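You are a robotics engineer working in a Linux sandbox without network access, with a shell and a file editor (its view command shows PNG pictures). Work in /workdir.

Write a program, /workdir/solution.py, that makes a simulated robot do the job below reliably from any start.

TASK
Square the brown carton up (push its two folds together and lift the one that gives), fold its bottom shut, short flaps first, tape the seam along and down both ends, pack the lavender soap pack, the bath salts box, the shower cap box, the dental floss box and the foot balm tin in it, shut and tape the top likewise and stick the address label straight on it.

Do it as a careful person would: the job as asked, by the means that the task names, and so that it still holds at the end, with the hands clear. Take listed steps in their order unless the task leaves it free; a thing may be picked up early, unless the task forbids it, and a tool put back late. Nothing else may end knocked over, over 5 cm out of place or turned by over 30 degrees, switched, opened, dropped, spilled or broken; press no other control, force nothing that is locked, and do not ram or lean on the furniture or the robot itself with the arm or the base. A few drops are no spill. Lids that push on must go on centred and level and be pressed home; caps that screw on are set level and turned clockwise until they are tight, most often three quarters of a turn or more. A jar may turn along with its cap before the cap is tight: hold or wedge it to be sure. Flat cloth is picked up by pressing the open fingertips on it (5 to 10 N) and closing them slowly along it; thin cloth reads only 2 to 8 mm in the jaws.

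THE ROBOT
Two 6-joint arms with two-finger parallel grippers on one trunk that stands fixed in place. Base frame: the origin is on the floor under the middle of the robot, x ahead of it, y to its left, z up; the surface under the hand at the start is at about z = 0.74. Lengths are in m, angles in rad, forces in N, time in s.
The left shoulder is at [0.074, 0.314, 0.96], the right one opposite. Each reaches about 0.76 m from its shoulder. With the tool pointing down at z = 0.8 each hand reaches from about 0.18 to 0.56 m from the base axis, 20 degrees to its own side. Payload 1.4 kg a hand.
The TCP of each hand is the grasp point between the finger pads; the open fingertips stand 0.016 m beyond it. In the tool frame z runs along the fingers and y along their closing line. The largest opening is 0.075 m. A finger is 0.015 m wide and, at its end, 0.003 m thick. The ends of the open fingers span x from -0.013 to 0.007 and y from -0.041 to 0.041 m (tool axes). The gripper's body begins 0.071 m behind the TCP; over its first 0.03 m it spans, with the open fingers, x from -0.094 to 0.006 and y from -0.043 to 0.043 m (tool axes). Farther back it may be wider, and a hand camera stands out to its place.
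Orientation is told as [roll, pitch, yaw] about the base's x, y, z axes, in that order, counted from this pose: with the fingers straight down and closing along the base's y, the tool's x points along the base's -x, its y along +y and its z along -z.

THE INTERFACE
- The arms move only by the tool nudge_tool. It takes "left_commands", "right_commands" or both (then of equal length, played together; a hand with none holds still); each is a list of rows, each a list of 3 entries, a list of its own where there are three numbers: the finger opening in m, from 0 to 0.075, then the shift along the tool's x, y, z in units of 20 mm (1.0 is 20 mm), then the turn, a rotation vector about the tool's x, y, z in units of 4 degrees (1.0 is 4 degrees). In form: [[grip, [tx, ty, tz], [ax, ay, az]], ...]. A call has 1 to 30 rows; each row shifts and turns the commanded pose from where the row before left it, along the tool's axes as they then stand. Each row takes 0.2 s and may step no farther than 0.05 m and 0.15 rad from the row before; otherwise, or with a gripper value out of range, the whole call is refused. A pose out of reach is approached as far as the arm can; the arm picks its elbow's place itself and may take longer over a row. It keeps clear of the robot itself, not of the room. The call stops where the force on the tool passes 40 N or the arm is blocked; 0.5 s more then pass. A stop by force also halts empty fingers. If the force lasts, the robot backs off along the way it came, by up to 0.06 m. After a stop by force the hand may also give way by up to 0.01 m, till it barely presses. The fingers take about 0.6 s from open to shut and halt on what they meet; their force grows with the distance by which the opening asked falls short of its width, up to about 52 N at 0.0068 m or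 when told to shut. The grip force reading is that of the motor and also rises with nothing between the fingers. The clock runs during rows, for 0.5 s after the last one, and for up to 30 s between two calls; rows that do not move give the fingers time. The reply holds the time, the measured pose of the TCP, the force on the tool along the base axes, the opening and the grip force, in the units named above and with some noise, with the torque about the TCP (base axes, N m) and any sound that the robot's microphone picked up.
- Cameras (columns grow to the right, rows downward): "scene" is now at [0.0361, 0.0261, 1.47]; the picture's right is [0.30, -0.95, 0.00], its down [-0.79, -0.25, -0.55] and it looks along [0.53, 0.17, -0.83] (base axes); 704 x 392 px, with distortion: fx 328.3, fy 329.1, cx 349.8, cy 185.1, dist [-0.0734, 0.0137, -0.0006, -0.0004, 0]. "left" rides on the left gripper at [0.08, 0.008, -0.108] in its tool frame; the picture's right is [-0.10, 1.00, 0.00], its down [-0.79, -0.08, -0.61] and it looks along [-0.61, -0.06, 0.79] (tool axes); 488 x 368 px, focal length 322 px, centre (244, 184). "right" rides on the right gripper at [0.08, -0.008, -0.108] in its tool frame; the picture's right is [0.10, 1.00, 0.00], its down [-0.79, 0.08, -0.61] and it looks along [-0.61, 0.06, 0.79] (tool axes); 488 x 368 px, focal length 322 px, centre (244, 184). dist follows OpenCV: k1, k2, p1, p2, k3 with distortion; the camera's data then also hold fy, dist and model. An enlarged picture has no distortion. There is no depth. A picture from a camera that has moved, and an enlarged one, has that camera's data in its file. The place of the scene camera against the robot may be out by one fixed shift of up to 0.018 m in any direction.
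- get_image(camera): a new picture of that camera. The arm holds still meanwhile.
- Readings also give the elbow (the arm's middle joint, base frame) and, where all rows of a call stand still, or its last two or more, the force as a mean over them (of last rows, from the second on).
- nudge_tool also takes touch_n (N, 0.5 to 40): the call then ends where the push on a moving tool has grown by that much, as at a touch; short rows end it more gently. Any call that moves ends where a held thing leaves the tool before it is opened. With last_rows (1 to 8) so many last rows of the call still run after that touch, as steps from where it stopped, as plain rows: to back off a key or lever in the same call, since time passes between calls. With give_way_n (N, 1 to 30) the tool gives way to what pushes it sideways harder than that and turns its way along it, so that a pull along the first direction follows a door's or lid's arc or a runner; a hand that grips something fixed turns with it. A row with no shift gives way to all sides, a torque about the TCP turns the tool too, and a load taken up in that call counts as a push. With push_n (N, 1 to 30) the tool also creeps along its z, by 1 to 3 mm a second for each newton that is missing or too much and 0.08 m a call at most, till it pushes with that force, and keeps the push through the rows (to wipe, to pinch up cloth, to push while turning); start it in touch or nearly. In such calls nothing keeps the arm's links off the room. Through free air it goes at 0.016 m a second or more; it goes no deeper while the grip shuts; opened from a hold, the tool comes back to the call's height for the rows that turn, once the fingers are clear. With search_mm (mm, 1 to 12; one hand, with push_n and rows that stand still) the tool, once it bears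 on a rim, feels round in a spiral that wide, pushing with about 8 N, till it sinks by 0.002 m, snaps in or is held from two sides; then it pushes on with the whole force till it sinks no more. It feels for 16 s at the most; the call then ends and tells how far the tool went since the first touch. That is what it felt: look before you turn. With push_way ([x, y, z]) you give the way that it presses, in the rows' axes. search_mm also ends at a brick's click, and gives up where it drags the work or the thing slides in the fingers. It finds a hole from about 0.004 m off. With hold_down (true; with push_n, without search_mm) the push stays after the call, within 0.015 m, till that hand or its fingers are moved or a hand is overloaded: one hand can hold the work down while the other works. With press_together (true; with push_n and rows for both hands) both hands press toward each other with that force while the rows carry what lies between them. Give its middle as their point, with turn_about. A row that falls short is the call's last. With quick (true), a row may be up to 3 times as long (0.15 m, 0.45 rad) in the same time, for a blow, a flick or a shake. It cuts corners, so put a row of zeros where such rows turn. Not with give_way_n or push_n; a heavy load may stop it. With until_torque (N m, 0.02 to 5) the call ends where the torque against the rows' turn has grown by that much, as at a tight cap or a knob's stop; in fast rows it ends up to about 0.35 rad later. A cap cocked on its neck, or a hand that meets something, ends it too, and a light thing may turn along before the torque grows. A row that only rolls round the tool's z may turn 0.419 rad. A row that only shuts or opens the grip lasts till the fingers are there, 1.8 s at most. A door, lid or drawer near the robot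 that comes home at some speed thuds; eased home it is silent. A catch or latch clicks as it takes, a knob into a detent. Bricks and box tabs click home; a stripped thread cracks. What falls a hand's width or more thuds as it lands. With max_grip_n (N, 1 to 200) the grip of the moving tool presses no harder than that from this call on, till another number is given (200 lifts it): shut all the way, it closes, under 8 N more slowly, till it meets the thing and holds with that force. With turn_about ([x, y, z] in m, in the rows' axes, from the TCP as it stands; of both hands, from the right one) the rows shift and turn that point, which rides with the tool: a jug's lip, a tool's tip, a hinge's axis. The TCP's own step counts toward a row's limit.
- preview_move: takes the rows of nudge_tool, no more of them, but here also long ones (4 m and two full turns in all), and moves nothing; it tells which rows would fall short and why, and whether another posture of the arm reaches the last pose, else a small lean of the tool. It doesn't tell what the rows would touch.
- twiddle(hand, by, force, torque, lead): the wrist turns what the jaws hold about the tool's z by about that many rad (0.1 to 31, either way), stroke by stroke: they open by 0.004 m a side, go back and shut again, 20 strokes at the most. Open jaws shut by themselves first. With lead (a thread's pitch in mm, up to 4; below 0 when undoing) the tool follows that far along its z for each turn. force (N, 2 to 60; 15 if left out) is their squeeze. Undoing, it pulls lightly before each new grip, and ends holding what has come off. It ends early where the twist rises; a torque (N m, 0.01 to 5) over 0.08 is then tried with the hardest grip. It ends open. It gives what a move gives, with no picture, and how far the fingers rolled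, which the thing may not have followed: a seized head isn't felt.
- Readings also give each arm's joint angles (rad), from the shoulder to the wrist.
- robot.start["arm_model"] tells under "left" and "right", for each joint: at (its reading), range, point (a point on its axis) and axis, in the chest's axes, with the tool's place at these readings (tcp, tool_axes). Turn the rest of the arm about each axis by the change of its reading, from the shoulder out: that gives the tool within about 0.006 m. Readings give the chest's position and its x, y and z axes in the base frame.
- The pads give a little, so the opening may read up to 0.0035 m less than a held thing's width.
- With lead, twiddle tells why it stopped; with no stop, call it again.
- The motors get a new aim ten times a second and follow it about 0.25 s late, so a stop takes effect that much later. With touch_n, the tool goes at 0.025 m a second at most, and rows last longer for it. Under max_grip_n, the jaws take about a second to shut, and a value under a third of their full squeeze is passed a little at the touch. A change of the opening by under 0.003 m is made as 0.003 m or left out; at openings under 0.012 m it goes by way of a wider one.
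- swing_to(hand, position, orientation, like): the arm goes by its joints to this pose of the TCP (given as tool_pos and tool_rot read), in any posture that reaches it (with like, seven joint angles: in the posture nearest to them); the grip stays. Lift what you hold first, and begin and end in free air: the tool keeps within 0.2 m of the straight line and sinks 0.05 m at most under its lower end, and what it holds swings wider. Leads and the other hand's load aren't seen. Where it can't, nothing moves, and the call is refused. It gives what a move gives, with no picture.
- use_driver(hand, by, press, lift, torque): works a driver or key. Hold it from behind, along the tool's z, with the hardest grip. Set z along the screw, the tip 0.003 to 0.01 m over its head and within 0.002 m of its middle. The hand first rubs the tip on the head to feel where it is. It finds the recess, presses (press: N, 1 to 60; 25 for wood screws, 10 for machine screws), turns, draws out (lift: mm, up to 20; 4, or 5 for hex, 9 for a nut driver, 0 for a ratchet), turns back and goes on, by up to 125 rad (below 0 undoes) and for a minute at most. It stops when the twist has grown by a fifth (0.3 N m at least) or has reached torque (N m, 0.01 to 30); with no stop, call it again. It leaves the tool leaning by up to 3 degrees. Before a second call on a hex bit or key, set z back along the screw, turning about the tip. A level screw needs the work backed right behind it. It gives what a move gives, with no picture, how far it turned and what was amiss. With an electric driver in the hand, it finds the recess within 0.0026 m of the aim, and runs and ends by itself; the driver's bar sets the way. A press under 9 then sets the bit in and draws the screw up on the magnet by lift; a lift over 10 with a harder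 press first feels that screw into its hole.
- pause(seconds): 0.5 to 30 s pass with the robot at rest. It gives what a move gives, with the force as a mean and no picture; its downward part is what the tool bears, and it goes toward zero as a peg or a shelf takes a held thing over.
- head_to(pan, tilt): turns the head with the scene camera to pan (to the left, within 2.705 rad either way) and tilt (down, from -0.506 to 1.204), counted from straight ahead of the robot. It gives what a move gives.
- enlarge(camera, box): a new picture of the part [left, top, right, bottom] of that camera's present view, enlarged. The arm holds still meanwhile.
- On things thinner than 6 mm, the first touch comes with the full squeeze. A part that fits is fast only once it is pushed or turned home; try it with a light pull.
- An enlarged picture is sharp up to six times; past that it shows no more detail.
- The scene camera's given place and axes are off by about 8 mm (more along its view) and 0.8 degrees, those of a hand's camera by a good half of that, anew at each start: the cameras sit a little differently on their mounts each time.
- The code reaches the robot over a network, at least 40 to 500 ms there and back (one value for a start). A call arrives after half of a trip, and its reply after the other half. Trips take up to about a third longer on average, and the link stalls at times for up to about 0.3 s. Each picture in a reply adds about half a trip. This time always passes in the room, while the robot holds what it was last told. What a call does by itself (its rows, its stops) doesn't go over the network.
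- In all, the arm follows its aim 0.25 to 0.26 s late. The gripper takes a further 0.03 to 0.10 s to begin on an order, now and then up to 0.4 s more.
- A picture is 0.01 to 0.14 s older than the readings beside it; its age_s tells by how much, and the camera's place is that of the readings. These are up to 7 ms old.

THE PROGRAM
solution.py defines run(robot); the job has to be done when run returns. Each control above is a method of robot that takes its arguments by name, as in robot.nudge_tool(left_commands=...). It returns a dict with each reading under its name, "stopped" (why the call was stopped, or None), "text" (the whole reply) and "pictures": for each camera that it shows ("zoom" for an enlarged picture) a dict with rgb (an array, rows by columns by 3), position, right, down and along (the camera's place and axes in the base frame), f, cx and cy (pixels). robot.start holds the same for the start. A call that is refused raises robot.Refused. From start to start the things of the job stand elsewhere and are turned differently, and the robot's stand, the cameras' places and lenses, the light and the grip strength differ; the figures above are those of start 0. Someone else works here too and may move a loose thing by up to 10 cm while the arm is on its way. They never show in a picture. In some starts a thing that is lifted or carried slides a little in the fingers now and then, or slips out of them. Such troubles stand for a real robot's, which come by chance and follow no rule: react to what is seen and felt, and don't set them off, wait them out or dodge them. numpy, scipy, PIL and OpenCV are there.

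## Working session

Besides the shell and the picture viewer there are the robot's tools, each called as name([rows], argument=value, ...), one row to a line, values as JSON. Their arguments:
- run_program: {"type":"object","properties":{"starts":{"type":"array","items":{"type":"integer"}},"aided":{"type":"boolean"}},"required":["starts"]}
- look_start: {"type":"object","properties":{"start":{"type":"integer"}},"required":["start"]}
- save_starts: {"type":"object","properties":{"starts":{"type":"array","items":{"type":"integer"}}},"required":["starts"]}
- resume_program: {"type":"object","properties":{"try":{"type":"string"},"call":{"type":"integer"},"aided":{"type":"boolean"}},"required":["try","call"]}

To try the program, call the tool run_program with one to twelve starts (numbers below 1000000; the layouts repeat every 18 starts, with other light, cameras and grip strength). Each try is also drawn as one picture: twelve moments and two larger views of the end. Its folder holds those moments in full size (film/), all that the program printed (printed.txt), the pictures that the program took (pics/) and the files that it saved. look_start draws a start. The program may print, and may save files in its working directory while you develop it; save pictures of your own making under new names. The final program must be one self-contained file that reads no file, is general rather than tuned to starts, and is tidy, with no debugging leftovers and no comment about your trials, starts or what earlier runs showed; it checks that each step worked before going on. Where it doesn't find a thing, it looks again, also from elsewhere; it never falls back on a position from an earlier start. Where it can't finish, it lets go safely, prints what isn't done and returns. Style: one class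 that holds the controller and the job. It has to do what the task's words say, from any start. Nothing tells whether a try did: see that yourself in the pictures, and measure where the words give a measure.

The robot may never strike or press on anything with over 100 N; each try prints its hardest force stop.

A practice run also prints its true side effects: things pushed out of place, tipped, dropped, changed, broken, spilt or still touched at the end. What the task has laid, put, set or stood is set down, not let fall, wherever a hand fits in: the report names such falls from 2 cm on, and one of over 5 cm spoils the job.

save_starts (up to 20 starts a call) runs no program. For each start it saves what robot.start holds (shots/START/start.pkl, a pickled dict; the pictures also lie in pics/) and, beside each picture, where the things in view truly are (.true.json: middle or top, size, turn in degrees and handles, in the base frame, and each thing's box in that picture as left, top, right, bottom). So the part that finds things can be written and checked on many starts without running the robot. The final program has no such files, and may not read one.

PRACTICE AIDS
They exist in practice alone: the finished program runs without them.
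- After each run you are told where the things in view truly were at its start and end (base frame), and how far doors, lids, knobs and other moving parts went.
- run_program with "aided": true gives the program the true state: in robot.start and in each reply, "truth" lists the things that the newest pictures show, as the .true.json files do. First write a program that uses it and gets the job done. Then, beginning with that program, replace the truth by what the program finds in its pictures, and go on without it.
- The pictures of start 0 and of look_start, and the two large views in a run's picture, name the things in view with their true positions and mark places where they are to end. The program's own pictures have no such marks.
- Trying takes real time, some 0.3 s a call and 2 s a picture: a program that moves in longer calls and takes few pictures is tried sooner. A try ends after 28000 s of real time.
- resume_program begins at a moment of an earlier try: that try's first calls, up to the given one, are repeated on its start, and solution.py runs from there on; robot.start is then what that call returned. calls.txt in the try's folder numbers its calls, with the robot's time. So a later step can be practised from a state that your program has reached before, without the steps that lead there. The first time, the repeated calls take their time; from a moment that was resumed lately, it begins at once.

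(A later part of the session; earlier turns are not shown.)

```bash
cd /workdir && cat src/b_motion.py
```

```text
class Packer:
    """Controls the two arms and does the packing job."""

    def __init__(self, robot):
        self.robot = robot
        self.state = dict(robot.start)
        self.random = np.random.default_rng(0)
        self.room = {'robot': [block((-.2, -.41, .855), (.15, .41, .895)), block((-.1, -.05, .89), (.05, .05, 1.55))],
                     'table': [block((-1, -2, 0), (2, 2, TABLE))]}
        self.opening = {hand: self.state[hand + '_grip_width'] for hand in HANDS}
        self.held, self.load = dict.fromkeys(HANDS), dict.fromkeys(HANDS)
        self.errors = {'scene': np.zeros(6), 'left': np.zeros(12), 'right': np.zeros(12)}
        self.mounts = {hand: inv(self.read_pose(hand)) @ camera_pose(self.state['pictures'][hand]) for hand in HANDS}
        self.aim, self.command, self.lead = {}, {}, {hand: np.zeros(6) for hand in HANDS}
        for hand in HANDS:
            self.restart(hand)

    # ---------------------------------------------------------------- arm control

    def read_pose(self, hand):
        axes = Rotation.from_euler('xyz', self.state[hand + '_tool_rot']).as_matrix() @ DOWN
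        return pose(self.state[hand + '_tool_pos'], axes)

    def joint_error(self, hand):
        """How far the links truly stand from what the motors read: fixed offsets and the first joint's play."""
        return self.errors[hand][:6] - vec(0.6 * self.lead[hand][0], 0, 0, 0, 0, 0)

    def joints(self, hand):
        return inverse(hand, self.read_pose(hand))[0] + self.joint_error(hand)

    def tool(self, hand):
        return forward(hand, self.joints(hand))

    def tip(self, hand):
        return apply(self.tool(hand), Z * TIP)

    def aimed(self, hand):
        return forward(hand, self.aim[hand])

    def force(self, hand, point=Z * TIP):
        """The force on a point of the tool, from how far each joint is bent away from its command."""
        q = inverse(hand, self.read_pose(hand))[0]
        points, axes, tcp, R = chain(hand, q)
        bent = q - inverse(hand, self.command[hand])[0] + self.lead[hand] + bend_for(hand, q, self.load[hand])
        levers = np.cross(axes, tcp + R @ point - points) / (STIFFNESS * FRICTION_LEAD)[:, None]
        return np.linalg.lstsq(levers, bent / FRICTION_LEAD, rcond=None)[0]

    def restart(self, hand):
        """Takes the measured pose as the commanded one, as the robot does after a stop."""
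        self.command[hand] = self.read_pose(hand)
        self.aim[hand], self.lead[hand] = self.joints(hand), np.zeros(6)

    def rows_for(self, hand, steps):
        """Rows for steps of (joint angles, opening, force to push with), with friction and load fed forward."""
        rows = []
        for q, opening, push in steps:
            change = q - self.aim[hand]
            self.lead[hand] = np.clip(self.lead[hand] + 6 * change, -FRICTION_LEAD, FRICTION_LEAD)
            bend = bend_for(hand, q, push) + bend_for(hand, q, self.load[hand])
            motors = q - self.joint_error(hand) + self.lead[hand] + bend
            goal = forward(hand, np.clip(motors, Q_MIN + 0.01, Q_MAX - 0.01))
            parts = []
            for T in line(self.command[hand], goal, 0.049, 0.148):
                step = inv(self.command[hand]) @ T
                parts.append([float(opening), (step[:3, 3] / 0.02).tolist(),
                              (rotvec(step[:3, :3]) / (4 * DEG)).tolist()])
                self.command[hand] = T
            rows.append(parts)
            self.aim[hand], self.opening[hand] = q, opening
        return rows

    def play(self, steps, **options):
        """Plays joint steps for one hand or both together. Tells whether it went through without a stop."""
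        count = max(map(len, steps.values()))
        parts = {hand: self.rows_for(hand, s + s[-1:] * (count - len(s))) for hand, s in steps.items()}
        self.dcheck()
        rows = {hand: [] for hand in steps}
        for k in range(count):
            longest = max(len(parts[hand][k]) for hand in steps)
            for hand in steps:
                part = parts[hand][k]
                rows[hand] += part + [[part[-1][0], [0, 0, 0], [0, 0, 0]]] * (longest - len(part))
        for first in range(0, max(map(len, rows.values())), 30):
            commands = {hand + '_commands': r[first:first + 30] for hand, r in rows.items()}
            self.state.update(self.robot.nudge_tool(**commands, **options))
            if self.state['stopped']:
                for hand in HANDS:
                    self.restart(hand)
                return False
        return True

    def steps(self, hand, poses, opening=None, push=None):
        q, margin = inverse(hand, np.array(poses))
        if margin.min() < -0.15:
            raise Trouble(f'the {hand} hand cannot reach that far')
        pushes = push if np.ndim(push) == 2 else [push] * len(q)
        return [(one, self.opening[hand] if opening is None else opening, push) for one, push in zip(q, pushes)]

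    def follow(self, hand, poses, opening=None, push=None, **options):
        return self.play({hand: self.steps(hand, poses, opening, push)}, **options)

    def grip(self, hand, opening, **options):
        self.follow(hand, [self.aimed(hand)] * 2, opening, **options)

    def move(self, hand, goal, step=0.02, opening=None, push=None, **options):
        """Moves one hand in a straight line."""
        return self.follow(hand, line(self.aimed(hand), goal, step), opening, push, **options)

    # ---------------------------------------------------------------- way finding

    def clearance(self, hand, q, ignore=(), opening=None, other=True, more=(), held=None):
        """Least distance of the arm at joint angles (..., 6) from the room, from more blocks and from the other arm."""
        centres, radii = arm_balls(hand, q, self.opening[hand] if opening is None else opening,
                                   self.held[hand] if held is None else held)
        centres, least = centres.astype(np.float32), np.full(centres.shape[:-2], 1.0)
        if 'tips' in ignore:
            centres, radii = np.delete(centres, FINGERTIPS, -2), np.delete(radii, FINGERTIPS)
        for name, blocks in {**self.room, 'more': more}.items():
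            first = 4 if name == 'robot' else 0
            for obstacle in () if name in ignore else blocks:
                least = np.minimum(least, (block_distance(obstacle, centres[..., first:, :]) - radii[first:]).min(-1))
        least = np.minimum(least, ball_gap(centres[..., 14:, :], radii[14:], centres[..., :8, :], radii[:8]) + 0.01)
        if other is not False:
            mate = OTHER[hand]
            theirs = arm_balls(mate, self.aim[mate] if other is True else other, self.opening[mate], self.held[mate])
            least = np.minimum(least, ball_gap(centres, radii, *theirs) - 0.01)
        return least

    def rate(self, hand, ways, ignore=('tips',), push=None, **options):
        """How much room each of some ways (..., poses, 4, 4) leaves: to obstacles, and to joint limits (a tenth)."""
        q, margin = inverse(hand, ways)
        room = np.minimum(margin / 10, self.clearance(hand, q, ignore, **options))
        if push is not None:
            q = q + bend_for(hand, q, push)
            limits = np.minimum(q - Q_MIN, Q_MAX - q).min(-1) / 10
            options.update(more=(), held=np.empty((0, 4)))
            room = np.minimum(np.minimum(room, limits), self.clearance(hand, q, set(self.room) - {'robot'}, **options))
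        return room.min(-1)

    def free_space(self, points, ignore=()):
        """How far points (..., poses, n, 3) stay from the things on the table."""
        return np.min([block_distance(obstacle, points).min((-1, -2)) for name, blocks in self.room.items()
                       for obstacle in blocks if name != 'table' and name not in ignore], 0)

    def search(self, rating, ranges, enough=-np.inf):
        """The numbers within their ranges that rate best, and that rate. It tries anew while that is not enough.

        Clouds of random trials move toward their best members and shrink; the worse half is dropped now and then.
        """
        low, high = np.array(ranges, float).T
        best, best_rate = None, -np.inf

        def rated(trials):
            nonlocal best, best_rate
            numbers = low + trials.reshape(-1, len(low)) * (high - low)
            rates = rating(*numbers.T[..., None])
            if rates.max() > best_rate:
                best, best_rate = numbers[rates.argmax()], rates.max()
            return rates.reshape(trials.shape[:-1])

        for _ in range(3):
            trials = self.random.random((3, 192, len(low)))
            middles = np.vstack(trials)[np.argsort(-np.concatenate([rated(part) for part in trials]))[:12], None]
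            spreads = np.full(middles.shape, 0.18)
            for k in range(6 + len(low)):
                size = 192 // len(middles)
                trials = np.clip(middles + spreads * self.random.normal(size=(len(middles), size, len(low))), 0, 1)
                rates = rated(trials)
                elite = np.take_along_axis(trials, np.argsort(-rates)[:, :size // 5, None], 1)
                weights = np.log((size // 5 + 0.5) / np.arange(1, size // 5 + 1))[None]
                weights /= weights.sum()
                spreads = np.sqrt(0.6 * spreads ** 2 + 0.4 * weights @ (elite - middles) ** 2)
                middles = weights @ elite
                if (k + 1) % (2 + len(low) // 6) == 0:
                    kept = np.argsort(-rates.max(1))[:max(len(middles) // 2, 1)]
                    middles, spreads = middles[kept], spreads[kept]
            if best_rate >= enough:
                break
        return best, best_rate

    def plan(self, hand, goal, ignore=(), gap=0.025):
        """A way through joint space that keeps clear of everything (two trees grown toward each other)."""
        start = self.aim[hand]
        ends = np.array([start, goal])
        end_gaps = np.minimum(self.clearance(hand, ends, ignore), gap) - 0.002
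        weights = vec(1, 1, 0.8, 0.5, 0.4, 0.3)

        def free(a, b):
            count = int(np.abs((b - a) * weights).max() / 0.02) + 2
            q = np.linspace(a, b, count)
            away = np.abs((q[:, None] - ends) * weights).max(-1)
            needed = np.minimum((end_gaps + 0.08 * away).min(-1), gap)
            return all((self.clearance(hand, q[i::3], ignore) >= needed[i::3]).all() for i in range(min(3, count)))

        if free(start, goal):
            return [start, goal]
        trees = [([start], [None]), ([goal], [None])]
        low = np.maximum(ends.min(0) - 0.9, Q_MIN + vec(.1, .1, .5, .1, .1, .1))
        high = np.minimum(ends.max(0) + 0.9, Q_MAX - 0.1)

        def nearest(tree, q):
            return int(np.linalg.norm((np.array(tree[0]) - q) * weights, axis=1).argmin())

        def branch(tree, i):
            return [] if i is None else branch(tree, tree[1][i]) + [tree[0][i]]

        for attempt in range(3000):
            tree, mate = trees[attempt % 2], trees[1 - attempt % 2]
            wish = self.random.uniform(low, high)
            i = nearest(tree, wish)
            reach = wish - tree[0][i]
            new = tree[0][i] + reach * min(1, self.random.uniform(0.05, 0.4) / np.linalg.norm(reach * weights))
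            if not free(tree[0][i], new):
                continue
            tree[0].append(new)
            tree[1].append(i)
            j = nearest(mate, new)
            if free(new, mate[0][j]):
                way = branch(tree, len(tree[0]) - 1) + branch(mate, j)[::-1]
                way = way[::-1] if attempt % 2 else way
                for _ in range(25):
                    if len(way) > 2:
                        a, b = sorted(self.random.choice(len(way) - 1, 2, replace=False))
                        p, q = (way[k] + (way[k + 1] - way[k]) * self.random.random() for k in (a, b))
                        if free(p, q):
                            way = way[:a + 1] + [p, q] + way[b + 1:]
                return way
        raise Trouble(f'there is no free way for the {hand} arm')

    def travel(self, hand, goal, opening=None, ignore=(), pace=1.0):
        """Takes the hand to a pose through free air."""
        q, margin = inverse(hand, goal)
        if margin < 0:
            raise Trouble(f'the {hand} hand cannot reach that far')
        opening = self.opening[hand] if opening is None else opening
        self.opening[hand] = max(opening, self.opening[hand])
        way = self.plan(hand, q, ignore)
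        fine = np.vstack([np.linspace(a, b, 40) for a, b in zip(way, way[1:])])
        _, _, tcp, R = chain(hand, fine)
        rows = np.r_[0, np.cumsum(np.maximum(np.linalg.norm(np.diff(tcp, axis=0), axis=1) / 0.04,
                                             np.linalg.norm(np.diff(R, axis=0), axis=(1, 2)) / 0.18))] / pace
        marks = rows[-1] - np.r_[np.linspace(rows[-1], 1, int(rows[-1]) + 1)[1:], 0.4, 0.1, 0]
        path = np.column_stack([np.interp(marks, rows, column) for column in fine.T])
        if not self.play({hand: [(one, opening, None) for one in path]}):
            raise Trouble(f'the {hand} arm met something on its way')
```

```bash
cd /workdir && cat src/c_vision.py src/d_square.py
```

```text
    # ---------------------------------------------------------------- pictures

    def camera_of(self, picture, errors=None):
        """Where a picture's camera truly was, given the errors of the joints and of the mounts."""
        errors, hand = self.errors if errors is None else errors, picture['hand']
        if hand is None:
            T = picture['given']
            return pose(T[:3, 3] + errors['scene'][:3], from_rotvec(errors['scene'][3:]) @ T[:3, :3])
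        mount = pose(errors[hand][6:9], from_rotvec(errors[hand][9:]))
        return forward(hand, picture['joints'] + errors[hand][:6]) @ picture['given'] @ mount

    def prepare(self, raw, hand):
        picture = {key: raw[key] for key in ('f', 'cx', 'cy')}
        rgb = raw['rgb'].astype(np.float32)
        picture.update(rgb=rgb, hand=hand, given=camera_pose(raw), card=card_map(rgb), warm=rgb[..., 0] - rgb[..., 2])
        if hand:
            picture['joints'] = self.joints(hand) - self.errors[hand][:6]
            picture['given'] = inv(self.read_pose(hand)) @ picture['given']
        picture['pose'] = self.camera_of(picture)
        clear = np.pad(np.ones(np.array(rgb.shape[:2]) - 2, np.float32), 1)
        ring = np.column_stack([np.cos(np.arange(12) * np.pi / 6), np.sin(np.arange(12) * np.pi / 6)])
        for arm in HANDS:
            centres, radii = arm_balls(arm, self.joints(arm), self.state[arm + '_grip_width'], self.held[arm])
            seen = apply(inv(picture['pose']), centres)
            sizes = (radii + (0.005 if arm == hand else 0.009)) * np.linalg.norm(seen, axis=1) / seen[:, 2] ** 2
            discs = project(picture, centres)[:, None] + picture['f'] * sizes[:, None, None] * ring
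            groups = [range(0, 4), range(4, 10), range(10, 14), range(14, 17), range(17, 20)] * (arm != hand)
            groups += [range(20, 28), range(28, 41), range(41, 54)] + [[i] for i in range(54, len(radii))]
            for group in groups:
                group = [i for i in group if seen[i, 2] > max(radii[i], 0.45 * np.linalg.norm(seen[i]))]
                if group:
                    hull = cv2.convexHull(np.clip(discs[group].reshape(-1, 2), -9999, 9999).astype(np.int32))
                    cv2.fillConvexPoly(clear, hull, 0)
        picture['clear'] = clear
        return picture

    def hand_picture(self, hand):
        self.state.update(self.robot.get_image(camera=hand))
        return self.prepare(self.state['pictures'][hand], hand)

    def point_head(self, point):
        way = point - vec(0.03, 0, 1.47)
        self.state.update(self.robot.head_to(pan=float(np.arctan2(way[1], way[0])),
                                             tilt=float(min(1.2, np.arctan2(-way[2], np.hypot(*way[:2]))))))
        raw = self.robot.get_image(camera='scene')['pictures']['scene']
        self.overview = self.prepare(raw, None)

    def scene_picture(self, point=None, radius=0.25):
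        """An undistorted picture of the scene camera: all of it, or what lies round a point."""
        size = vec(*self.overview['rgb'].shape[1::-1])
        middle, half = size / 2, size / 2
        if point is not None:
            distance = np.linalg.norm(point - self.overview['pose'][:3, 3])
            half = np.minimum(self.overview['f'] * radius / distance * vec(1.3, 1), half)
            middle = np.clip(project(self.overview, point), half, size - half)
        box = [int(v) for v in np.r_[middle - half, middle + half]]
        self.state.update(self.robot.enlarge(camera='scene', box=box))
        return self.prepare(self.state['pictures']['zoom'], None)

    def fit_outline(self, pictures, model, x, spread, reaches=(16, 10, 6, 3, 3), cameras=None):
        """Fits x so that the outline of the blocks model(x) lies on the edges of card in the pictures.

        spread is the expected error of x. Gives x and, for each picture, the share of the outline that was found.
        """
        guess, spread = np.array(x, float), np.array(spread, float)
        scaled, shares = np.zeros(len(guess)), [0] * len(pictures)

        def views(x):
            return [{**p, 'pose': cameras(p, x)} for p in pictures] if cameras else pictures

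        for reach in reaches:
            x = guess + scaled * spread
            blocks, found = model(x), []
            for k, picture in enumerate(views(x)):
                numbers, points, normals, pixels = outline(picture, blocks)
                offsets, good = find_edges(picture, pixels, normals, reach)
                visible = sample(picture['clear'], pixels[:, None] + normals[:, None] * vec(-4, 4)[:, None]).min(1)
                shares[k] = (good & (np.abs(offsets) < 2)).sum() / max((visible > 0.99).sum(), 20)
                found.append([a[good] for a in (numbers, points, normals, pixels + normals * offsets[:, None])])
            width = max(1.0, reach / 4)

            def residuals(scaled):
                x = guess + scaled * spread
                frames, parts = np.array([T for T, _ in model(x)]), [scaled]
                for picture, (numbers, points, normals, targets) in zip(views(x), found):
                    world = np.einsum('nij,nj->ni', frames[numbers, :3, :3], points) + frames[numbers, :3, 3]
                    miss = ((project(picture, world) - targets) * normals).sum(1) / width
                    parts.append(0.4 * np.sign(miss) * np.sqrt(np.log1p(miss ** 2)))
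                return np.concatenate(parts)

            scaled = least_squares(residuals, scaled, max_nfev=8, diff_step=None).x
        return guess + scaled * spread, shares

    def survey(self, pictures, shift=(0.01, 0.01, 0), turn=(0, 0, 4), shear=0, flaps=0, reaches=(20, 12, 6, 3, 3)):
        """Corrects the carton's place, turn (base axes), shear and flaps, each known to within the given spread."""
        spread = np.r_[shift, turn, shear, (np.zeros((2, 4)) + flaps).ravel()]
        free, known = spread > 0, np.r_[np.zeros(6), self.shear, self.flaps.ravel()]

        def state(x):
            full = known.copy()
            full[free] = x
            frame = pose(place(self.carton) + full[:3], from_rotvec(full[3:6] * DEG) @ self.carton[:3, :3])
            return frame, full[6], full[7:].reshape(2, 4)

        def model(x):
            frame, *shape = state(x)
            return placed(frame, carton_panels(*shape))

        x, shares = self.fit_outline(pictures, model, known[free], spread[free], reaches)
        self.carton, self.shear, self.flaps = state(x)
        print('!survey', r1(place(self.carton)), r1([yaw_of(self.carton), self.shear], 1), r1(self.flaps, 1), r1(shares, 100),'front',r1(place(self.carton@wall_frame(self.shear,0)@moved(0,-CARD/2,0))))
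        return min(shares)

    # ---------------------------------------------------------------- calibration

    def looking(self, hand, point, azimuth, tilt, spin, distance):
        """The tool pose from which the hand's camera sees a point above the fingers, looking in a given way."""
        camera = pose(point) @ leaning(azimuth, tilt, spin) @ moved(0, 0, TIP - distance) @ spun(X, -14)
        return camera @ inv(self.mounts[hand])

    def viewpoints(self, hand, point, count):
        """Well spread joint angles from which the hand's camera sees a point above the fingers."""
        draw = self.random.uniform((-130, 0, 0, 0.34), (130, 50, 360, 0.44), (600, 4)).T
        q, margin = inverse(hand, self.looking(hand, point, *draw))
        q = q[margin > 0.15]
        q = q[self.clearance(hand, q) > 0.05]
        chosen = [self.aim[hand]]
        while len(chosen) <= min(count, len(q)):
            chosen.append(q[np.linalg.norm((q[:, None] - chosen) * vec(2, 2, 2, 1, 1, 0.6), axis=2).min(1).argmax()])
        return sorted(chosen[1:], key=lambda one: one[5])

    def calibrate(self):
        """Finds the errors of the joints and of the cameras from pictures of the flat carton."""
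        middle = place(self.carton)
        panels, pictures = carton_panels(FLAT), [self.scene_picture(middle, 0.24)]
        for hand in HANDS:
            for q in self.viewpoints(hand, middle, 6):
                self.travel(hand, forward(hand, q))
                pictures.append(self.hand_picture(hand))
            self.park(hand)

        def errors(x):
            return {'scene': x[3:9], 'left': x[9:21], 'right': x[21:33]}

        def model(x):
            return placed(lying(*x[:3]), panels)

        arm = [0.015] * 3 + [0.025] * 3 + [0.004] * 3 + [0.008] * 3
        start = np.r_[self.carton[:2, 3], yaw_of(self.carton), np.zeros(30)]
        x, shares = self.fit_outline(pictures, model, start, [0.02, 0.02, 2.3] + [0.01] * 3 + [0.012] * 3 + arm * 2,
                                     (34, 24, 14, 8, 4, 3), lambda p, x: self.camera_of(p, errors(x)))
        self.carton, self.errors = lying(*x[:3]), errors(x)
        self.overview['pose'] = self.camera_of(self.overview)
        for hand in HANDS:
            self.aim[hand] = self.aim[hand] + self.errors[hand][:6]
        return shares

    def park(self, hand):
        side = SIDE[hand]
        self.travel(hand, moved(0.25, 0.42 * side, 1.0) @ leaning(25 * side, 5))

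    # ---------------------------------------------------------------- squaring the carton up

    def panels(self):
        return placed(self.carton, carton_panels(self.shear, self.flaps))

    def under_hinge(self):
        """The table under the middle of the flat carton's back flap's hinge: y away from its edge, z up."""
        middle = place(self.carton @ flap_frame(FLAT, BACK, 0))
        return flat_pose(*middle[:2], yaw_of(self.carton))

    def raise_flap(self):
        """Pinches the back flap between a fingertip at its hinge and one at its edge, and bends it up."""
        frame = self.under_hinge()

        def contact(side, opening):
            return vec(0.003, -np.sign(side) * opening / 2, TIP)

        def pinch(along, side, skew, roll, opening=0.071):
            rolled = frame @ moved(0, 0, 0.008) @ spun(-X, roll) @ moved(along, -0.0052, 0.0036 - 0.04 * along)
            tool = spun(X, 7) @ leaning(90 + 90 * np.sign(side), skew)
            return rolled @ tool @ pose(Z * TIP - contact(side, opening))

        def rating(along, side, skew, roll):
            room = self.rate('right', pinch(along, side, skew, roll * vec(0, 0.5, 1)), push=-20 * Z, opening=OPEN)
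            return np.minimum(room, 0.006) * 1e4 + roll[:, 0] - 0.1 * np.abs(skew[:, 0] - 15)

        (along, side, skew, roll), rate = self.search(rating, [(-0.01, 0.055), (-1, 1), (0, 30), (25, 60)])
        print('!pinch', r1([along]), r1([side, skew, roll, rate], 1))
        start, press = pinch(along, side, skew, 0, OPEN), np.r_[-20 * Z, contact(side, 0.071)]
        self.travel('right', raised(start, 0.025), OPEN)
        self.follow('right', raised(start, vec(0.018, 0.011, 0.006, 0.003, 0.001, 0)))
        self.move('right', start, push=np.r_[-20 * Z, contact(side, OPEN)])
        self.move('right', pinch(along, side, skew, 0), opening=0.064, push=press, max_grip_n=12)
        self.play({'right': [step for angle in np.r_[np.linspace(3, roll, int(roll / 3)), [roll] * 10] for step in
                             self.steps('right', [pinch(along, side, skew, angle)],
                                        push=np.r_[press, -frame[:3, 0] * angle / 150])]})
        self.rep('roll',0)
        self.move('right', self.aimed('right'), opening=OPEN, max_grip_n=200)
        self.move('right', raised(pinch(along, side, skew, 0.6 * roll, OPEN), 0.035))
        self.flaps[UPPER, BACK] = -0.55 * (roll - 9)
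        self.survey([self.scene_picture(place(self.carton), 0.24)])

    def scoop(self, along, side, skew, lean):
        """The tool at the raised back flap for a given opening, and the depth to which it takes the flap."""
        rest = -self.flaps[UPPER, BACK] * DEG
        edge = vec(-FLAP * np.cos(rest) - 0.002, 0.0087 + FLAP * np.sin(rest))
        lowest = 0.0105 + 0.008 * np.abs(np.sin(skew * DEG))
        depth = np.minimum((edge[1] - lowest) / np.cos(lean * DEG), 0.03)
        frame = self.under_hinge() @ moved(-along, *edge) @ spun(X, lean)

        def tool(opening, short=0.0, above=0.0):
            return frame @ moved(0, opening / 2 - short, above - depth) @ leaning(90 + 90 * np.sign(side), skew)

        return tool, depth

    def holds(self, values, grips):
        """The carton's frame and the hands' poses for values of (x, y, yaw, tilt, lift, shear, front, back flap)."""
        carton, shear = standing(*values[:5]), values[5]
        return carton, {hand: carton @ flap_frame(shear, wall, values[6 + wall // 2]) @ grips[hand]
                        for hand, wall in (('left', FRONT), ('right', BACK))}

    def plan_squaring(self):
        """Chooses the two grips and the way of the carton from lying flat to standing, bent well past square."""
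        lying_at = [*place(self.carton)[:2], yaw_of(self.carton), 0, 0, FLAT, 0]

        def layout(along, side, skew, lean, left_along, left_side, left_skew, x, y, yaw, tilt, gap, turn, more, splay):
            tool, depth = self.scoop(along, side, skew, lean)
            grips = {'right': flap_grip(along, depth, -side, skew),
                     'left': flap_grip(left_along, 0.026, left_side, left_skew)}
            last = yaw + turn + more
            keys = [lying_at + [lean - 90], [x, y, yaw, tilt, 0, FLAT, 0, -gap],
                    [x, y, yaw + turn, 90, 0.015, 50, -splay, -splay],
                    [*self.bench[:2], last, 90, 0.015, OVERBEND, -splay, -splay],
                    [*self.bench[:2], last + wrap(self.bench[2] - last, 180), 90, 0.01, 90, -splay, -splay]]
            return tool, grips, keys

        def rating(*choice):
            tool, grips, keys = layout(*choice)
            values = glide(keys, (3, 2, 2, 2))
            carton, poses = self.holds(values, grips)
            flaps = placed(carton, carton_panels(values[5], [[values[6], 0, values[7], 0], [0] * 4])[4:8])
            shared = [(T[:, 2:], half) for T, half in flaps]
            right = inverse('right', poses['right'][:, 2:])[0]
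            return np.min([
                self.rate('right', tool(0.05, 0.009, vec(0, 0.045)), opening=0.05, other=False),
                self.rate('right', poses['right'], (), opening=0, other=False, more=flaps[:2] + flaps[3:]),
                self.rate('left', poses['left'][:, 2:], (), opening=0, other=right, more=shared[1:]),
                self.rate('left', poses['left'][:, 2:3] @ moved(0, 0, vec(0, -0.05)), (), opening=0.045, more=[(T[:, :1], half) for T, half in shared[1:]],
                          other=right[:, :1]),
                self.free_space(carton_points(carton, values[5])) - 0.01], 0)

        self.opening['right'] = 0
        x, y = place(self.carton)[:2]
        least_lean = max(20, 57 + self.flaps[UPPER, BACK])
        choice, rate = self.search(rating, [(-0.085, -0.02), (-1, 1), (-30, 30), (least_lean, 60),
                                            (0.045, 0.09), (-1, 1), (-25, 25), (0.3, 0.5), (y - 0.12, y + 0.12),
                                            (-150, -40), (40, 80), (35, 60), (-70, 20), (-110, 0), (0, 20)], 0.008)
        self.opening['right'] = OPEN
        print('!plan', r1(choice[[0, 4, 7, 8]]), r1(choice[[1, 5]] > 0, 1), r1(choice[[2, 3, 6, 9, 10, 11, 12, 13, 14]], 1), r1([rate]))
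        return layout(*choice)

    def shear_now(self, grips):
        """The shear that follows from where the two hands hold the front and the back flap."""
        front, back = (self.tool(hand) @ inv(grips[hand]) for hand in HANDS)
        across, along = place(back) - place(front), unit(front[:3, 0] - back[:3, 0])
        return np.arctan2(np.linalg.norm(np.cross(across, along)), across @ along) / DEG

    def carry(self, values, grips, effort=0.0):
        """Both hands carry the carton through values (see holds) and shear it with an effort in N."""
        carton, poses = self.holds(values, grips)
        way = (carton @ spun(Z, values[5]))[:, :3, 1] * np.reshape(effort, (-1, 1))
        steps = {hand: [self.steps(hand, [T], push=np.r_[-SIDE[hand] * force + 0.5 * Z, 0, 0, FLAP - 0.01])[0]
                        for T, force in zip(poses[hand], way)] for hand in HANDS}
        self.carton = carton[-1]
        return self.play(steps)

    def grip_seen(self, hand, wall):
        """How a hand holds an upper flap, by the carton's surveyed pose."""
        T = inv(self.carton @ flap_frame(self.shear, wall, self.flaps[UPPER, wall])) @ self.tool(hand)
        side, (along, _, height) = np.sign(T[0, 0]), apply(T, Z * TIP)
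        skew = np.arctan2(-side * T[0, 2], -T[2, 2]) / DEG
        print('!grip', hand, r1([along, _, FLAP - height]), r1([side, skew], 1))
        return flap_grip(along, FLAP - height, side, skew)

    def square_up(self):
        self.raise_flap()
        self.rep('up',0)
        tool, grips, keys = self.plan_squaring()
        self.travel('right', tool(0.05, 0.009, 0.045), 0.05)
        self.follow('right', tool(0.05, *glide([(0.009, 0.045), (0.009, 0), (0, 0)], (6, 3))))
        self.play({'right': [self.steps('right', [tool(opening)], opening)[0] for opening in (0.042, 0.034, 0.026)]})
        self.move('right', tool(0.018), opening=0)
        self.move('right', self.holds(glide([keys[0]] * 2, [1]), grips)[1]['right'][0], 0.008)
        self.rep('shut',0)
        carton, poses = self.holds(glide(keys[:2], [16]), grips)
        self.follow('right', poses['right'], push=np.r_[0.5 * Z, 0, 0, 0.06])
        self.carton = carton[-1]
        self.flaps[UPPER, BACK] = keys[1][7]
        self.room['carton'] = self.panels()
        self.travel('left', poses['left'][-1] @ moved(0, 0, -0.065), 0.045)
        del self.room['carton']
        self.survey([self.scene_picture(place(self.carton), 0.24), self.hand_picture('left')], (0.01,) * 3, (4, 4, 3),
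                    0, [[0, 0, 5, 0], [0] * 4], (30, 20, 12, 6, 3, 3))
        self.rep('tilt',0)
        grips['right'] = self.grip_seen('right', BACK)
        goal = self.carton @ flap_frame(FLAT, FRONT, 0) @ grips['left']
        self.follow('left', goal @ moved(0, 0, np.linspace(-0.045, 0, 7)))
        self.grip('left', 0)
        self.rep('both',0)
        self.carry(glide(keys[1:3], [12]), grips, np.linspace(1, 2.5, 12))
        self.carry(glide(keys[2:4], [16]), grips, np.linspace(2.5, 4.5, 16))
        self.robot.pause(seconds=10)
        self.rep(round(self.shear_now(grips)))
        down = list(keys[4])
        down[4] = -0.004
        self.carry(glide(keys[3:] + [down], (14, 3)), grips, np.r_[np.linspace(4, 0, 8), [0] * 9])
        self.rep(round(self.shear_now(grips)),0)
        self.play({hand: self.steps(hand, joined(*[self.aimed(hand)] * 3), 0.04) for hand in HANDS})
        self.play({hand: self.steps(hand, self.aimed(hand) @ moved(0, 0, np.linspace(-0.01, -0.05, 5))) for hand in HANDS})
        self.carton, self.shear = standing(*down[:3]), 90.0
        self.flaps[UPPER] = (-5, 0, -28, 0)
        self.survey([self.scene_picture(place(self.carton), 0.24)], (0.012, 0.012, 0), (0, 0, 6), 8,
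                    [[6, 0, 8, 0], [0] * 4], (30, 20, 12, 6, 3, 3))
        self.rep('stands',0)
```

```bash
cd /workdir && cat src/e_fold.py src/e_move.py src/x_dev.py; cat mk.sh dry.py show.sh t.py
```

```text
    # ---------------------------------------------------------------- folding the flaps

    def facing_walls(self, first):
        """Two opposite walls, each for the hand on whose side it lies."""
        return dict(zip(HANDS, sorted((first, first + 2),
                                      key=lambda wall: -(self.carton @ wall_frame(self.shear, wall))[1, 3])))

    def flap(self, wall, angle):
        return self.carton @ flap_frame(self.shear, wall, angle)

    def reach_flaps(self, walls, benders, last_angle):
        """Brings the shut fingertips behind two opposite flaps: high up to bend one, low down to back the carton.

        Gives for each hand its pose as a function of the flap's angle.
        """
        rests = {hand: self.flaps[UPPER, wall] for hand, wall in walls.items()}
        sweeps = {hand: np.linspace(rests[hand], last_angle if hand in benders else rests[hand], 5) for hand in HANDS}
        panels = self.panels()[:8]
        others = [panel for i, panel in enumerate(panels) if i - 4 not in walls.values()]

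        def toucher(hand, azimuth, spin, first_tilt, last_tilt):
            def tool(angle, gap=0.0):
                tilt = first_tilt + (last_tilt - first_tilt) * np.clip((angle - last_angle + 65) / 65, 0, 1)
                point = self.flap(walls[hand], angle) @ moved(0, -0.006 - gap, TOUCH if hand in benders else 0.03)
                return pose(place(point)) @ leaning(azimuth, tilt) @ spun(Z, spin) @ moved(0, 0, 0.004)
            return tool

        def touchers(choice):
            return {hand: toucher(hand, *part) for hand, part in zip(HANDS, (choice[:4], choice[4:]))}

        def rating(*choice):
            tools, rooms = touchers(choice), []
            ways = {hand: tools[hand](sweeps[hand]) for hand in HANDS}
            for hand in HANDS:
                own = block((-0.1, 0.004, 0), (0.1, 0.005, FLAP), self.flap(walls[hand], sweeps[hand]))
                mate = inverse(OTHER[hand], ways[OTHER[hand]])[0]
                entry = tools[hand](sweeps[hand][0], 0.025) @ moved(0, 0, vec(0, -0.035))
                rooms += [self.rate(hand, ways[hand], opening=0, other=mate, more=others + [own]),
                          self.rate(hand, entry, (), opening=0, other=False, more=panels)]
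            return np.min(rooms, 0)

        self.play({hand: [(self.aim[hand], 0, None)] for hand in HANDS})
        choice, rate = self.search(rating, [(-180, 180), (-180, 180), (0, 50), (0, 45)] * 2, 0.006)
        print('!fold', r1(choice, 1), r1([rate]))
        tools = touchers(choice)
        self.room['carton'] = self.panels()
        entries = {hand: joined(tools[hand](sweeps[hand][0], 0.025) @ moved(0, 0, vec(-0.035, -0.017)),
                                tools[hand](sweeps[hand][0], vec(0.025, 0.016, 0.008, 0.002))) for hand in HANDS}
        for hand in HANDS:
            self.travel(hand, entries[hand][0])
        del self.room['carton']
        self.play({hand: self.steps(hand, entries[hand]) for hand in HANDS})
        return tools

    def fold(self, first, benders, angle, seconds):
        """Bends one or both of two opposite flaps in to an angle, holds them till the creases set, and lets go."""
        walls, usual = self.facing_walls(first), FOLD_FORCE[first]
        tools = self.reach_flaps(walls, benders, angle)
        rests = {hand: self.flaps[UPPER, walls[hand]] for hand in benders}
        now, effort = dict(rests), dict.fromkeys(benders, usual)

        def sweep(angles, sizes):
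            steps = {}
            for hand in benders:
                pushes = self.flap(walls[hand], angles[hand])[:, :3, 1] * sizes[hand][:, None]
                steps[hand] = self.steps(hand, tools[hand](angles[hand]), push=pushes)
                if OTHER[hand] not in benders:
                    steps[OTHER[hand]] = [(self.aim[OTHER[hand]], 0, -push * (1, 1, 0)) for push in pushes]
            self.play(steps)

        for _ in range(10):
            angles = {hand: np.linspace(now[hand], min(now[hand] + 28, min(now.values()) + 45, angle), 6)[1:]
                      for hand in benders}
            sweep(angles, {hand: effort[hand] * np.clip((angles[hand] - rests[hand]) / 25, 0, 1) for hand in benders})
            for hand in benders:
                _, inward, up = apply(inv(self.flap(walls[hand], 0.0)), self.tip(hand))
                now[hand] = min(wrap(np.arctan2(inward, up) / DEG - 87) + 90, angle)
                felt = -self.force(hand) @ self.flap(walls[hand], now[hand])[:3, 1]
                effort[hand] = np.clip(felt, 0.7 * usual, 1.6 * usual)
            print(r1(list(now.values()),1),r1(list(effort.values()),1),end=' ')
            if min(now.values()) > angle - 5:
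                break
        self.robot.pause(seconds=seconds)
        self.rep('held',.2)
        rest = 0.68 * angle - 9
        sweep(dict.fromkeys(benders, np.linspace(angle, rest - 12, 10)),
              dict.fromkeys(benders, usual * np.linspace(0.6, -0.3, 10).clip(0)))
        lasts = {hand: rest - 12 if hand in benders else self.flaps[UPPER, walls[hand]] for hand in HANDS}
        self.play({hand: self.steps(hand, tools[hand](lasts[hand], 0.015) @ moved(0, 0, vec(0, -0.02, -0.04)))
                   for hand in HANDS})
        self.flaps[UPPER, [walls[hand] for hand in benders]] = rest
        self.survey([self.scene_picture(place(self.carton), 0.22)], (0.012, 0.012, 0), (0, 0, 5), 3,
                    [[6] * 4, [0] * 4], (30, 20, 12, 6, 3, 3))
        self.rep('let go',0)

    def crease(self, wall):
        """Grips a long flap and bends it in as far as the hand can, pressing the carton onto the table."""
        rest = self.flaps[UPPER, wall]
        others = [panel for i, panel in enumerate(self.panels()[:8]) if i != 4 + wall]

        def way(along, side, skew, angle, shares):
            return self.flap(wall, rest + (angle - rest) * shares) @ flap_grip(along, 0.027, side, skew)

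        def best(hand):
            def rating(*choice):
                poses = way(*choice, np.linspace(0, 1, 4))
                room = np.minimum(self.rate(hand, poses, (), -8 * Z, opening=0.004, other=False, more=others),
                                  self.rate(hand, poses[:, :3] @ moved(0, 0, -0.045), (), opening=0.03, other=False))
                return np.minimum(room, 0.006) * 1e4 + choice[3][:, 0] - 0.05 * np.abs(choice[2][:, 0])
            return self.search(rating, [(-0.085, 0.085), (-1, 1), (-70, 70), (40, 78)])

        plans = {hand: best(hand) for hand in HANDS}
        print('!crease', {h[0]: (r1(c[:1]), r1(c[1:], 1), round(r)) for h, (c, r) in plans.items()})
        hand = max(HANDS, key=lambda hand: plans[hand][1])
        choice = plans[hand][0]
        angle, start = choice[3], way(*choice, 0.0)
        self.room['carton'] = self.panels()
        self.park(OTHER[hand])
        self.travel(hand, start @ moved(0, 0, -0.05), 0.03)
        del self.room['carton']
        self.move(hand, start, 0.01)
        self.grip(hand, 0)
        self.rep('grip',0)
        hinge, axis = apply(inv(flap_grip(choice[0], 0.027, *choice[1:3])), (choice[0], 0, 0)), self.flap(wall, 0)[:3, 0]
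        shares = np.linspace(0, 1, 16)
        pushes = [np.r_[-8 * Z, hinge, -axis * min(share * 2, 0.4)] for share in shares]
        self.follow(hand, way(*choice, shares), push=np.array(pushes))
        self.robot.pause(seconds=6)
        self.rep('bent',.2)
        self.flaps[UPPER, wall] = 0.68 * angle - 9
        shares = np.linspace(1, (self.flaps[UPPER, wall] - rest) / (angle - rest), 8)
        self.follow(hand, way(*choice, shares), push=np.outer(np.linspace(0.7, 0, 8), np.r_[-8 * Z, 0, 0, 0, -axis * 0.4]) + np.r_[0, 0, 0, hinge, 0, 0, 0])
        self.grip(hand, 0.022)
        self.move(hand, self.aimed(hand) @ moved(0, 0, -0.045), 0.012)
        self.survey([self.scene_picture(place(self.carton), 0.22)], (0.012, 0.012, 0), (0, 0, 5), 3,
                    [[6] * 4, [0] * 4], (30, 20, 12, 6, 3, 3))
        self.rep('let go',0)

    def fold_long_flaps(self):
        self.crease(FRONT)
        self.crease(BACK)
        if self.flaps[UPPER, ::2].min() < 38:
            self.fold(FRONT, HANDS, 90, 10)

    # ---------------------------------------------------------------- moving the carton between both hands

    def hull(self):
        """The block that holds the carton, in the carton's frame."""
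        corners = corners_of(carton_panels(self.shear, self.flaps))
        return block(corners.min(0), corners.max(0))

    def best_place(self, rating, ranges, enough, near):
        """The x, y and yaw at which the carton stands best for a step, as near as can be to a given pose."""
        middle, half = block((-0.114, -0.079, -0.05), (0.114, 0.079, 0.05))
        now = yaw_of(near)

        def anywhere(x, y, yaw, *choice):
            carton = flat_pose(x, y, yaw, near[2, 3])
            away = np.hypot(x - near[0, 3], y - near[1, 3]) + 0.002 * np.abs(yaw - now)
            return np.minimum(rating(carton, *choice), self.berth(raised(carton, -0.05) @ middle, half)) - 0.005 * away[:, 0]

        spot, rate = self.search(anywhere, [(0.28, 0.52), (-0.28, 0.15), (now - 90, now + 90)] + ranges, enough)
        print('!there', np.round(spot, 3), r1([rate]))
        return spot[:3]

    def arrange(self, rating, ranges, enough):
        """The best numbers for a step, as rating(carton, *numbers) judges. Where need be, the carton is moved first."""
        self.room.pop('carton', None)
        for attempt in range(4):
            choice, rate = self.search(lambda *choice: rating(self.carton, *choice), ranges, enough)
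            print('!here', np.round(choice, 3), r1([rate]))
            if rate >= enough - 0.004 * attempt:
                return choice
            self.shift(*self.best_place(rating, ranges, enough, self.carton))
        raise Trouble('there is no place on the table where both arms can work on the carton')

    def berth(self, T, half):
        """The room that a block has on its way (..., poses, 4, 4), less a margin: to the things and the table's edge."""
        points = rim_of(T, half)
        return np.minimum(self.free_space(points, ('carton',)) - 0.012, points[..., 0].min((-1, -2)) - self.edge + 0.01)

    def shift(self, x, y, yaw=None, tip=False):
        """Takes the carton between the hands and sets it down as near as can be to a place and turn.

        With tip, its worked end is tipped a quarter turn downward. Without a yaw, the held walls face left and right.
        """
        (middle, half), start, squeeze = self.hull(), self.carton, 5 + 2 * self.weight
        self.room.pop('carton', None)
        self.opening.update(left=CLAMP_OPENING, right=CLAMP_OPENING)

        def layout(first, roll, counts, mid_x, mid_y, mid_turn, lift, end_x, end_y, turn, along, *leans):
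            ways, tilts, last_tilts = leans[:2], leans[2:4], leans[4:]
            keys = [(*start[:2, 3], 0, 0, 0, *tilts)] * 2 + [(*start[:2, 3], 0, 0, 0.012, *tilts)]
            keys += [(mid_x, mid_y, mid_turn, roll / 2, lift, *((a + b) / 2 for a, b in zip(tilts, last_tilts)))]
            keys += [(end_x, end_y, turn, roll, height, *last_tilts) for height in (0.012, -0.004)]
            values = glide(keys, counts)
            carton = flat_pose(*values[:3]) @ pose(R=start[:3, :3]) @ spun((Y, X)[first], values[3])
            carton = raised(carton, TABLE + values[4] - corners_of([(carton @ middle, half)])[..., 2].min(-1))
            walls = self.facing_walls(first)
            faces = {hand: carton @ wall_frame(self.shear, walls[hand]) @ moved(along * SIDE[hand], -CARD, 0) @ spun(X, 90)
                     for hand in HANDS}
            return carton, faces, {hand: leaning(ways[i], values[5 + i]) for i, hand in enumerate(HANDS)}

        def best(first, roll):
            axis = start[:3, 1 - first]
            wish = wrap(90 - np.arctan2(axis[1], axis[0]) / DEG if yaw is None else yaw - yaw_of(start @ spun((Y, X)[first], roll)), 180)

            def rating(*choice):
                carton, faces, leans = layout(first, roll, (1, 0, 2, 2, 0), *choice)
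                poses = {hand: joined(faces[hand][:, :1] @ moved(0, 0, 0.025) @ leans[hand][:, :1], faces[hand] @ leans[hand],
                                      faces[hand][:, -1:] @ moved(0, 0, 0.025) @ leans[hand][:, -1:]) for hand in HANDS}
                box = [(joined(carton[:, :1], carton, carton[:, -1:]) @ middle, half)]
                push = -squeeze * joined(faces['left'][:, :1], faces['left'], faces['left'][:, -1:])[..., :3, 2]
                room = np.min([self.rate('left', poses['left'], push=push, other=inverse('right', poses['right'])[0], more=box),
                               self.rate('right', poses['right'], push=-push, other=False, more=box),
                               self.berth(carton[:, 1:] @ middle, half) + 0.005], 0)
                mid_x, mid_y, mid_turn, lift, end_x, end_y, turn, along = choice[:8]
                miss = np.hypot(end_x - x, end_y - y) + 0.002 * np.abs(turn - wish)
                detour = (np.hypot(2 * mid_x - end_x - start[0, 3], 2 * mid_y - end_y - start[1, 3]) + lift
                          + 0.002 * np.abs(2 * mid_turn - turn) + 0.001 * sum(np.abs(tilt) for tilt in choice[10:]))
                return np.minimum(room, 0.012) - (0.03 * miss + 0.003 * detour)[:, 0]

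            spots = [(0.27, 0.52), (-0.28, 0.15), (wish / 2 - 70, wish / 2 + 70)]
            ranges = spots + [(0.012, 0.08)] + spots + [(-0.025, 0.025)] + [(-270, 270)] * 2 + [(-25, 82)] * 4
            choice, rate = self.search(rating, ranges, 0.004)
            return rate, first, roll, choice

        options = [best(first, roll) for first in (FRONT, RIGHT) for roll in ((90, -90) if tip else (0,))
                   if abs(start[2, 1 - first]) < 0.5
                   and (not tip or (start @ spun((Y, X)[first], roll))[2, 2] < start[2, 2] - 0.5)]
        rate, first, roll, choice = max(options, key=lambda option: option[0])
        print('!shift', r1([o[0] for o in options]), first, roll, r1(choice[[0, 1, 3, 4, 5]]), r1(choice[[2, 6]], 1), r1(choice[8:], 1))
        count = 8 if tip else 6
        carton, faces, leans = layout(first, roll, (1, 3, count, count, 4), *choice)

        def steps(rows, gap, squeeze, weight):
            return {hand: self.steps(hand, faces[hand][rows] @ moved(0, 0, gap) @ leans[hand][rows],
                                     push=np.reshape(weight, (-1, 1)) * Z / 2 - np.reshape(squeeze, (-1, 1)) * faces[hand][rows, :3, 2])
                    for hand in HANDS}

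        self.room['carton'] = [(start @ middle, half)]
        for hand in HANDS:
            self.travel(hand, faces[hand][0] @ moved(0, 0, 0.03) @ leans[hand][0], CLAMP_OPENING)
        del self.room['carton']
        rising = np.linspace(0.25, 1, 4)
        self.play(steps([0] * 9, vec(0.02, 0.012, 0.007, 0.003, 0.001, 0, 0, 0, 0), np.r_[[0] * 5, squeeze * rising], 0))
        self.rep('clamp',0)
        rows = np.arange(len(carton))
        bearing = self.weight * np.minimum(np.minimum(rows, rows[::-1]) / 2, 1)
        self.play(steps(rows[:4 + count], 0, squeeze, bearing[:4 + count]))
        self.rep('mid',.25,C=carton[3 + count])
        self.play(steps(rows[4 + count:], 0, squeeze, bearing[4 + count:]))
        self.rep('down',0,C=carton[-1])
        self.play(steps([-1] * 8, vec(0, 0, 0, 0, 0.004, 0.01, 0.02, 0.03), np.r_[squeeze * (1 - rising), [0] * 4], 0))
        self.carton = raised(carton[-1], 0.004)
        self.survey([self.scene_picture(place(self.carton), 0.24)], (0.012, 0.012, 0), (0, 0, 5), 0, 0, (30, 20, 12, 6, 3, 3))
        self.rep('set',0)
    # dev helpers
    def truth(s,name):
        for t in s.state.get('truth',[]):
            if t['name']==name: return t
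    def angles(s):
        out=[]
        for t in s.state.get('truth',[]):
            if 'now' in t and abs(t['now'])>=.5 and 'back wall' not in t['name']: out.append(''.join(w[0] for w in t['name'].split()[2:]).upper()+'=%g'%t['now'])
            if t['name']=='brown carton': out.append(f"C{r1(t['centre'])}y{t['yaw']:g}t{t['tilt']}".replace(' ',''))
        return ' '.join(sorted(out))
    def droom(s,col,wall=-.8):
        s.room['column']=[block((col[0],col[1],.7),(1.2,.7,2))];s.room['wall']=[block((-1,-2,0),(2,wall,2))]
    def dthings(s):
        for t in s.robot.start['truth']:
            n=t['name']
            if 'size' in t and 'carton' not in n and 'now' not in t:
                T=flat_pose(*t['centre'][:2],t['yaw']);z=vec(*t['size'])/2
                if 'gun' in n: s.room['gun']=placed(T,GUN_BLOCKS);s.gun=T
                elif 'label' in n: s.room['feeder']=[block((-.045,-.062,0),(.045,.062,.078),T)]
                else: s.room[n]=[block((-z[0],-z[1],0),(z[0],z[1],2*z[2]),T)]
    def dstart(s,cal=True):
        c=s.truth('brown carton');s.carton=lying(*c['centre'][:2],c['yaw'])@moved(.075,0,0)
        col={426:((.505,.21),-.6),517:((.56,.065),-.75),379:((.61,.22),-.6)}[round(c['centre'][0]*1e3)];s.droom(*col)
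        for h in HANDS: s.park(h)
        s.point_head(vec(.45,col[0][1]-.25,.78))
        if cal:
            s.room['stuff']=[block((0,-1,0),(1,1,.82))];t=time.process_time();sh=s.calibrate();del s.room['stuff']
            print('cal',np.round(sh,2),r1(s.carton[:3,3]),round(yaw_of(s.carton),1),{k:r1(v) for k,v in s.errors.items()},round(time.process_time()-t))
    def dsave(s,tag):
        d={k:v for k,v in s.__dict__.items() if k not in('robot','state','random','dscene','wp')}
        d['overview']={k:(v if k in('f','cx','cy','pose','given','hand') else np.zeros((392,704,0))) for k,v in d['overview'].items()}
        s.state.update(s.robot.pause(seconds=.5));d['_clock']=s.state['clock']
        pickle.dump(d,open(tag+'.pkl','wb'))
    def dcheck(s):
        (c,r),(d,t)=[arm_balls(h,inverse(h,s.command[h])[0],s.opening[h]) for h in HANDS]
        g=ball_gap(c,r,d,t)
        m=min(inverse(h,s.command[h])[1] for h in HANDS)
        p=min((block_distance(o,a[4:])-b[4:]).min() for o in s.room['robot'] for a,b in((c,r),(d,t)))
        f=sys._getframe()
        while f.f_back and f.f_code.co_name in('dcheck','play','move','follow'):f=f.f_back
        if g<.012 or m<.012 or p<.008: print('!cmdgap',r1([g,m,p]),f.f_code.co_name,f.f_lineno)
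    def dload(s):
        import base64
        s.load=dict.fromkeys(HANDS);s.__dict__.update(pickle.loads(base64.b64decode(STATE)))
        if 'plate' in s.room:
            s.room={k:[v] for k,v in s.room.items()};s.room['robot']=s.room.pop('plate')+s.room.pop('mast')
            s.carton=lying(*s.carton[:2,3],yaw_of(s.carton))@moved(.075,0,0);s.shear=FLAT;s.flaps=np.zeros((2,4))
    def rollrep(s,S):
        RP=apply(inv(TAPING),ROLLER);L=inv(S)@s.tool('right')@inv(TAPING)
        print(' ',*r1(s.rolling[[0,5,1]]),'>',*r1(s.roller(S)),'p',round(np.arctan2(-L[2,0],L[0,0])/DEG),'F',*r1(s.force('right',RP)@S[:3,:3],1),s.state.get('text','').partition('sound')[2][:60])
    def rep(s,t,w=.22,P=None,C=None):
        C=s.carton if C is None else C
        if w: s.scene_picture(place(C) if P is None else P,w)
        print(t,*[f"{h[0]}{r1(apply(inv(C),s.tip(h)))}F{r1(s.force(h)@C[:3,:3],1)}w{s.state[h+'_grip_width']*1e3:.1f}".replace(' ','') for h in HANDS],s.angles(),s.state['stopped'][:60] if s.state.get('stopped') else '')

import pickle,json,time,sys
np.set_printoptions(precision=4,suppress=True,linewidth=170)
def r1(a,k=1e3): return [int(round(float(x)*k)) for x in np.ravel(a)]
def resume(robot):
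    s=Packer.__new__(Packer);s.robot=robot;s.state=dict(robot.start);s.random=np.random.default_rng(0);s.dload();return s
#!/bin/bash
# mk.sh e.py [run tag]  : with run+tag embeds that saved state and prints the call to resume from
cd /workdir; cat src/[a-w]_*.py src/x_dev.py "$1" > solution.py
if [ -n "$2" ]; then python3 - "$2" "$3" <<'PY'
import sys,glob,base64,pickle,re
d=glob.glob('/workdir/runs/'+sys.argv[1]+'*')[0];f=glob.glob(d+'/**/'+sys.argv[2]+'.pkl',recursive=True)[0];b=open(f,'rb').read()
open('/workdir/solution.py','a').write('\nSTATE=%r\n'%base64.b64encode(b))
c=pickle.loads(b)['_clock'];print(d,c,[l.strip()[:70] for l in open(d+'/calls.txt') if 'pause' in l and any(abs(float(x)-c)<.8 for x in re.findall(r'\d+\.\d+',l))])
PY
fi
python3 -m py_compile solution.py
"dry run of solution.py on a perfect, contact-free robot"
import glob,json,sys,pickle,numpy as np,runpy,os,io,contextlib
os.chdir('/tmp');g=runpy.run_path('/workdir/solution.py');globals().update({k:v for k,v in g.items() if not k.startswith('__')})
class Dry:
    def __init__(s):
        s.start=pickle.load(open('/workdir/shots/%s/start.pkl'%(sys.argv[1] if len(sys.argv)>1 else 1),'rb'));s.pics=s.start['pictures']
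        s.T={h:pose(s.start[h+'_tool_pos'],Rotation.from_euler('xyz',s.start[h+'_tool_rot']).as_matrix()@DOWN) for h in HANDS}
        if 'STATE' in g:
            import base64;d=pickle.loads(base64.b64decode(STATE));s.T=dict(d['command'])
            for h in HANDS:s.start[h+'_grip_width']=d['opening'][h]
        s.start['truth']=json.load(open(glob.glob('/workdir/shots/%s/pics/*scene.true.json'%(sys.argv[1] if len(sys.argv)>1 else 1))[0]))
        if isinstance(s.start['truth'],dict): s.start['truth']=[v for v in s.start['truth'].values() if isinstance(v,list)][0]
        s.n=0;s.start.update(s.rep())
    def rep(s):
        r={'stopped':None,'text':''}
        for h in HANDS: r[h+'_tool_pos']=list(s.T[h][:3,3]);r[h+'_tool_rot']=list(Rotation.from_matrix(s.T[h][:3,:3]@DOWN).as_euler('xyz'))
        return r
    def nudge_tool(s,**k):
        s.n+=1;r={}
        for h in HANDS:
            for gq,t,a in k.get(h+'_commands',[]): s.T[h]=s.T[h]@pose(np.array(t)*.02,from_rotvec(np.array(a)*4*DEG));r[h+'_grip_width']=gq
        return {**s.rep(),**r}
    def pause(s,**k): return s.rep()
    head_to=preview_move=pause
    def get_image(s,camera): return {'pictures':s.pics}
    def enlarge(s,camera,box): return {'pictures':{'zoom':s.pics[camera]}}
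Packer.survey=lambda *a,**k:1.0
d=Dry();out=io.StringIO()
try:
    with contextlib.redirect_stdout(out): g['run'](d)
    print('dry ok',d.n,'calls');L=[l[l.index('!'):][:170] for l in out.getvalue().split('\n') if '!' in l];print(*[l for l in L if 'cmdgap' not in l][:30],*[l for l in L if 'cmdgap' in l][:4],sep='\n')
except Exception:
    import traceback;print(out.getvalue()[-300:]);print(''.join(traceback.format_exc().split('\n  File')[2:])[-900:])
#!/bin/bash
# show.sh cols scale [glob] [run]
cd /workdir; d=${4:-$(ls -d runs/* | sort -V | tail -1)}; echo $d
python3 mont.py v/a.png $1 $2 $(ls $d/pics/${3:-*}.png | grep -v '/000_' | sort -V)
import glob
exec(''.join(open(f).read() for f in sorted(glob.glob('/workdir/src/[a-x]_*.py'))))
from PIL import Image
def load(f):
    p=json.load(open(f.replace('.png','.json')))
    p={k:(np.array(v) if isinstance(v,list) else v) for k,v in p.items()}
    p['rgb']=np.array(Image.open(f).convert('RGB'));return p
class Fake:
    def __init__(s,i): s.start=pickle.load(open(f'/workdir/shots/{i}/start.pkl','rb'))
def lastfile(n,run='*'): return sorted(glob.glob(f'/workdir/runs/{run}*/**/{n}',recursive=True))[-1]
```

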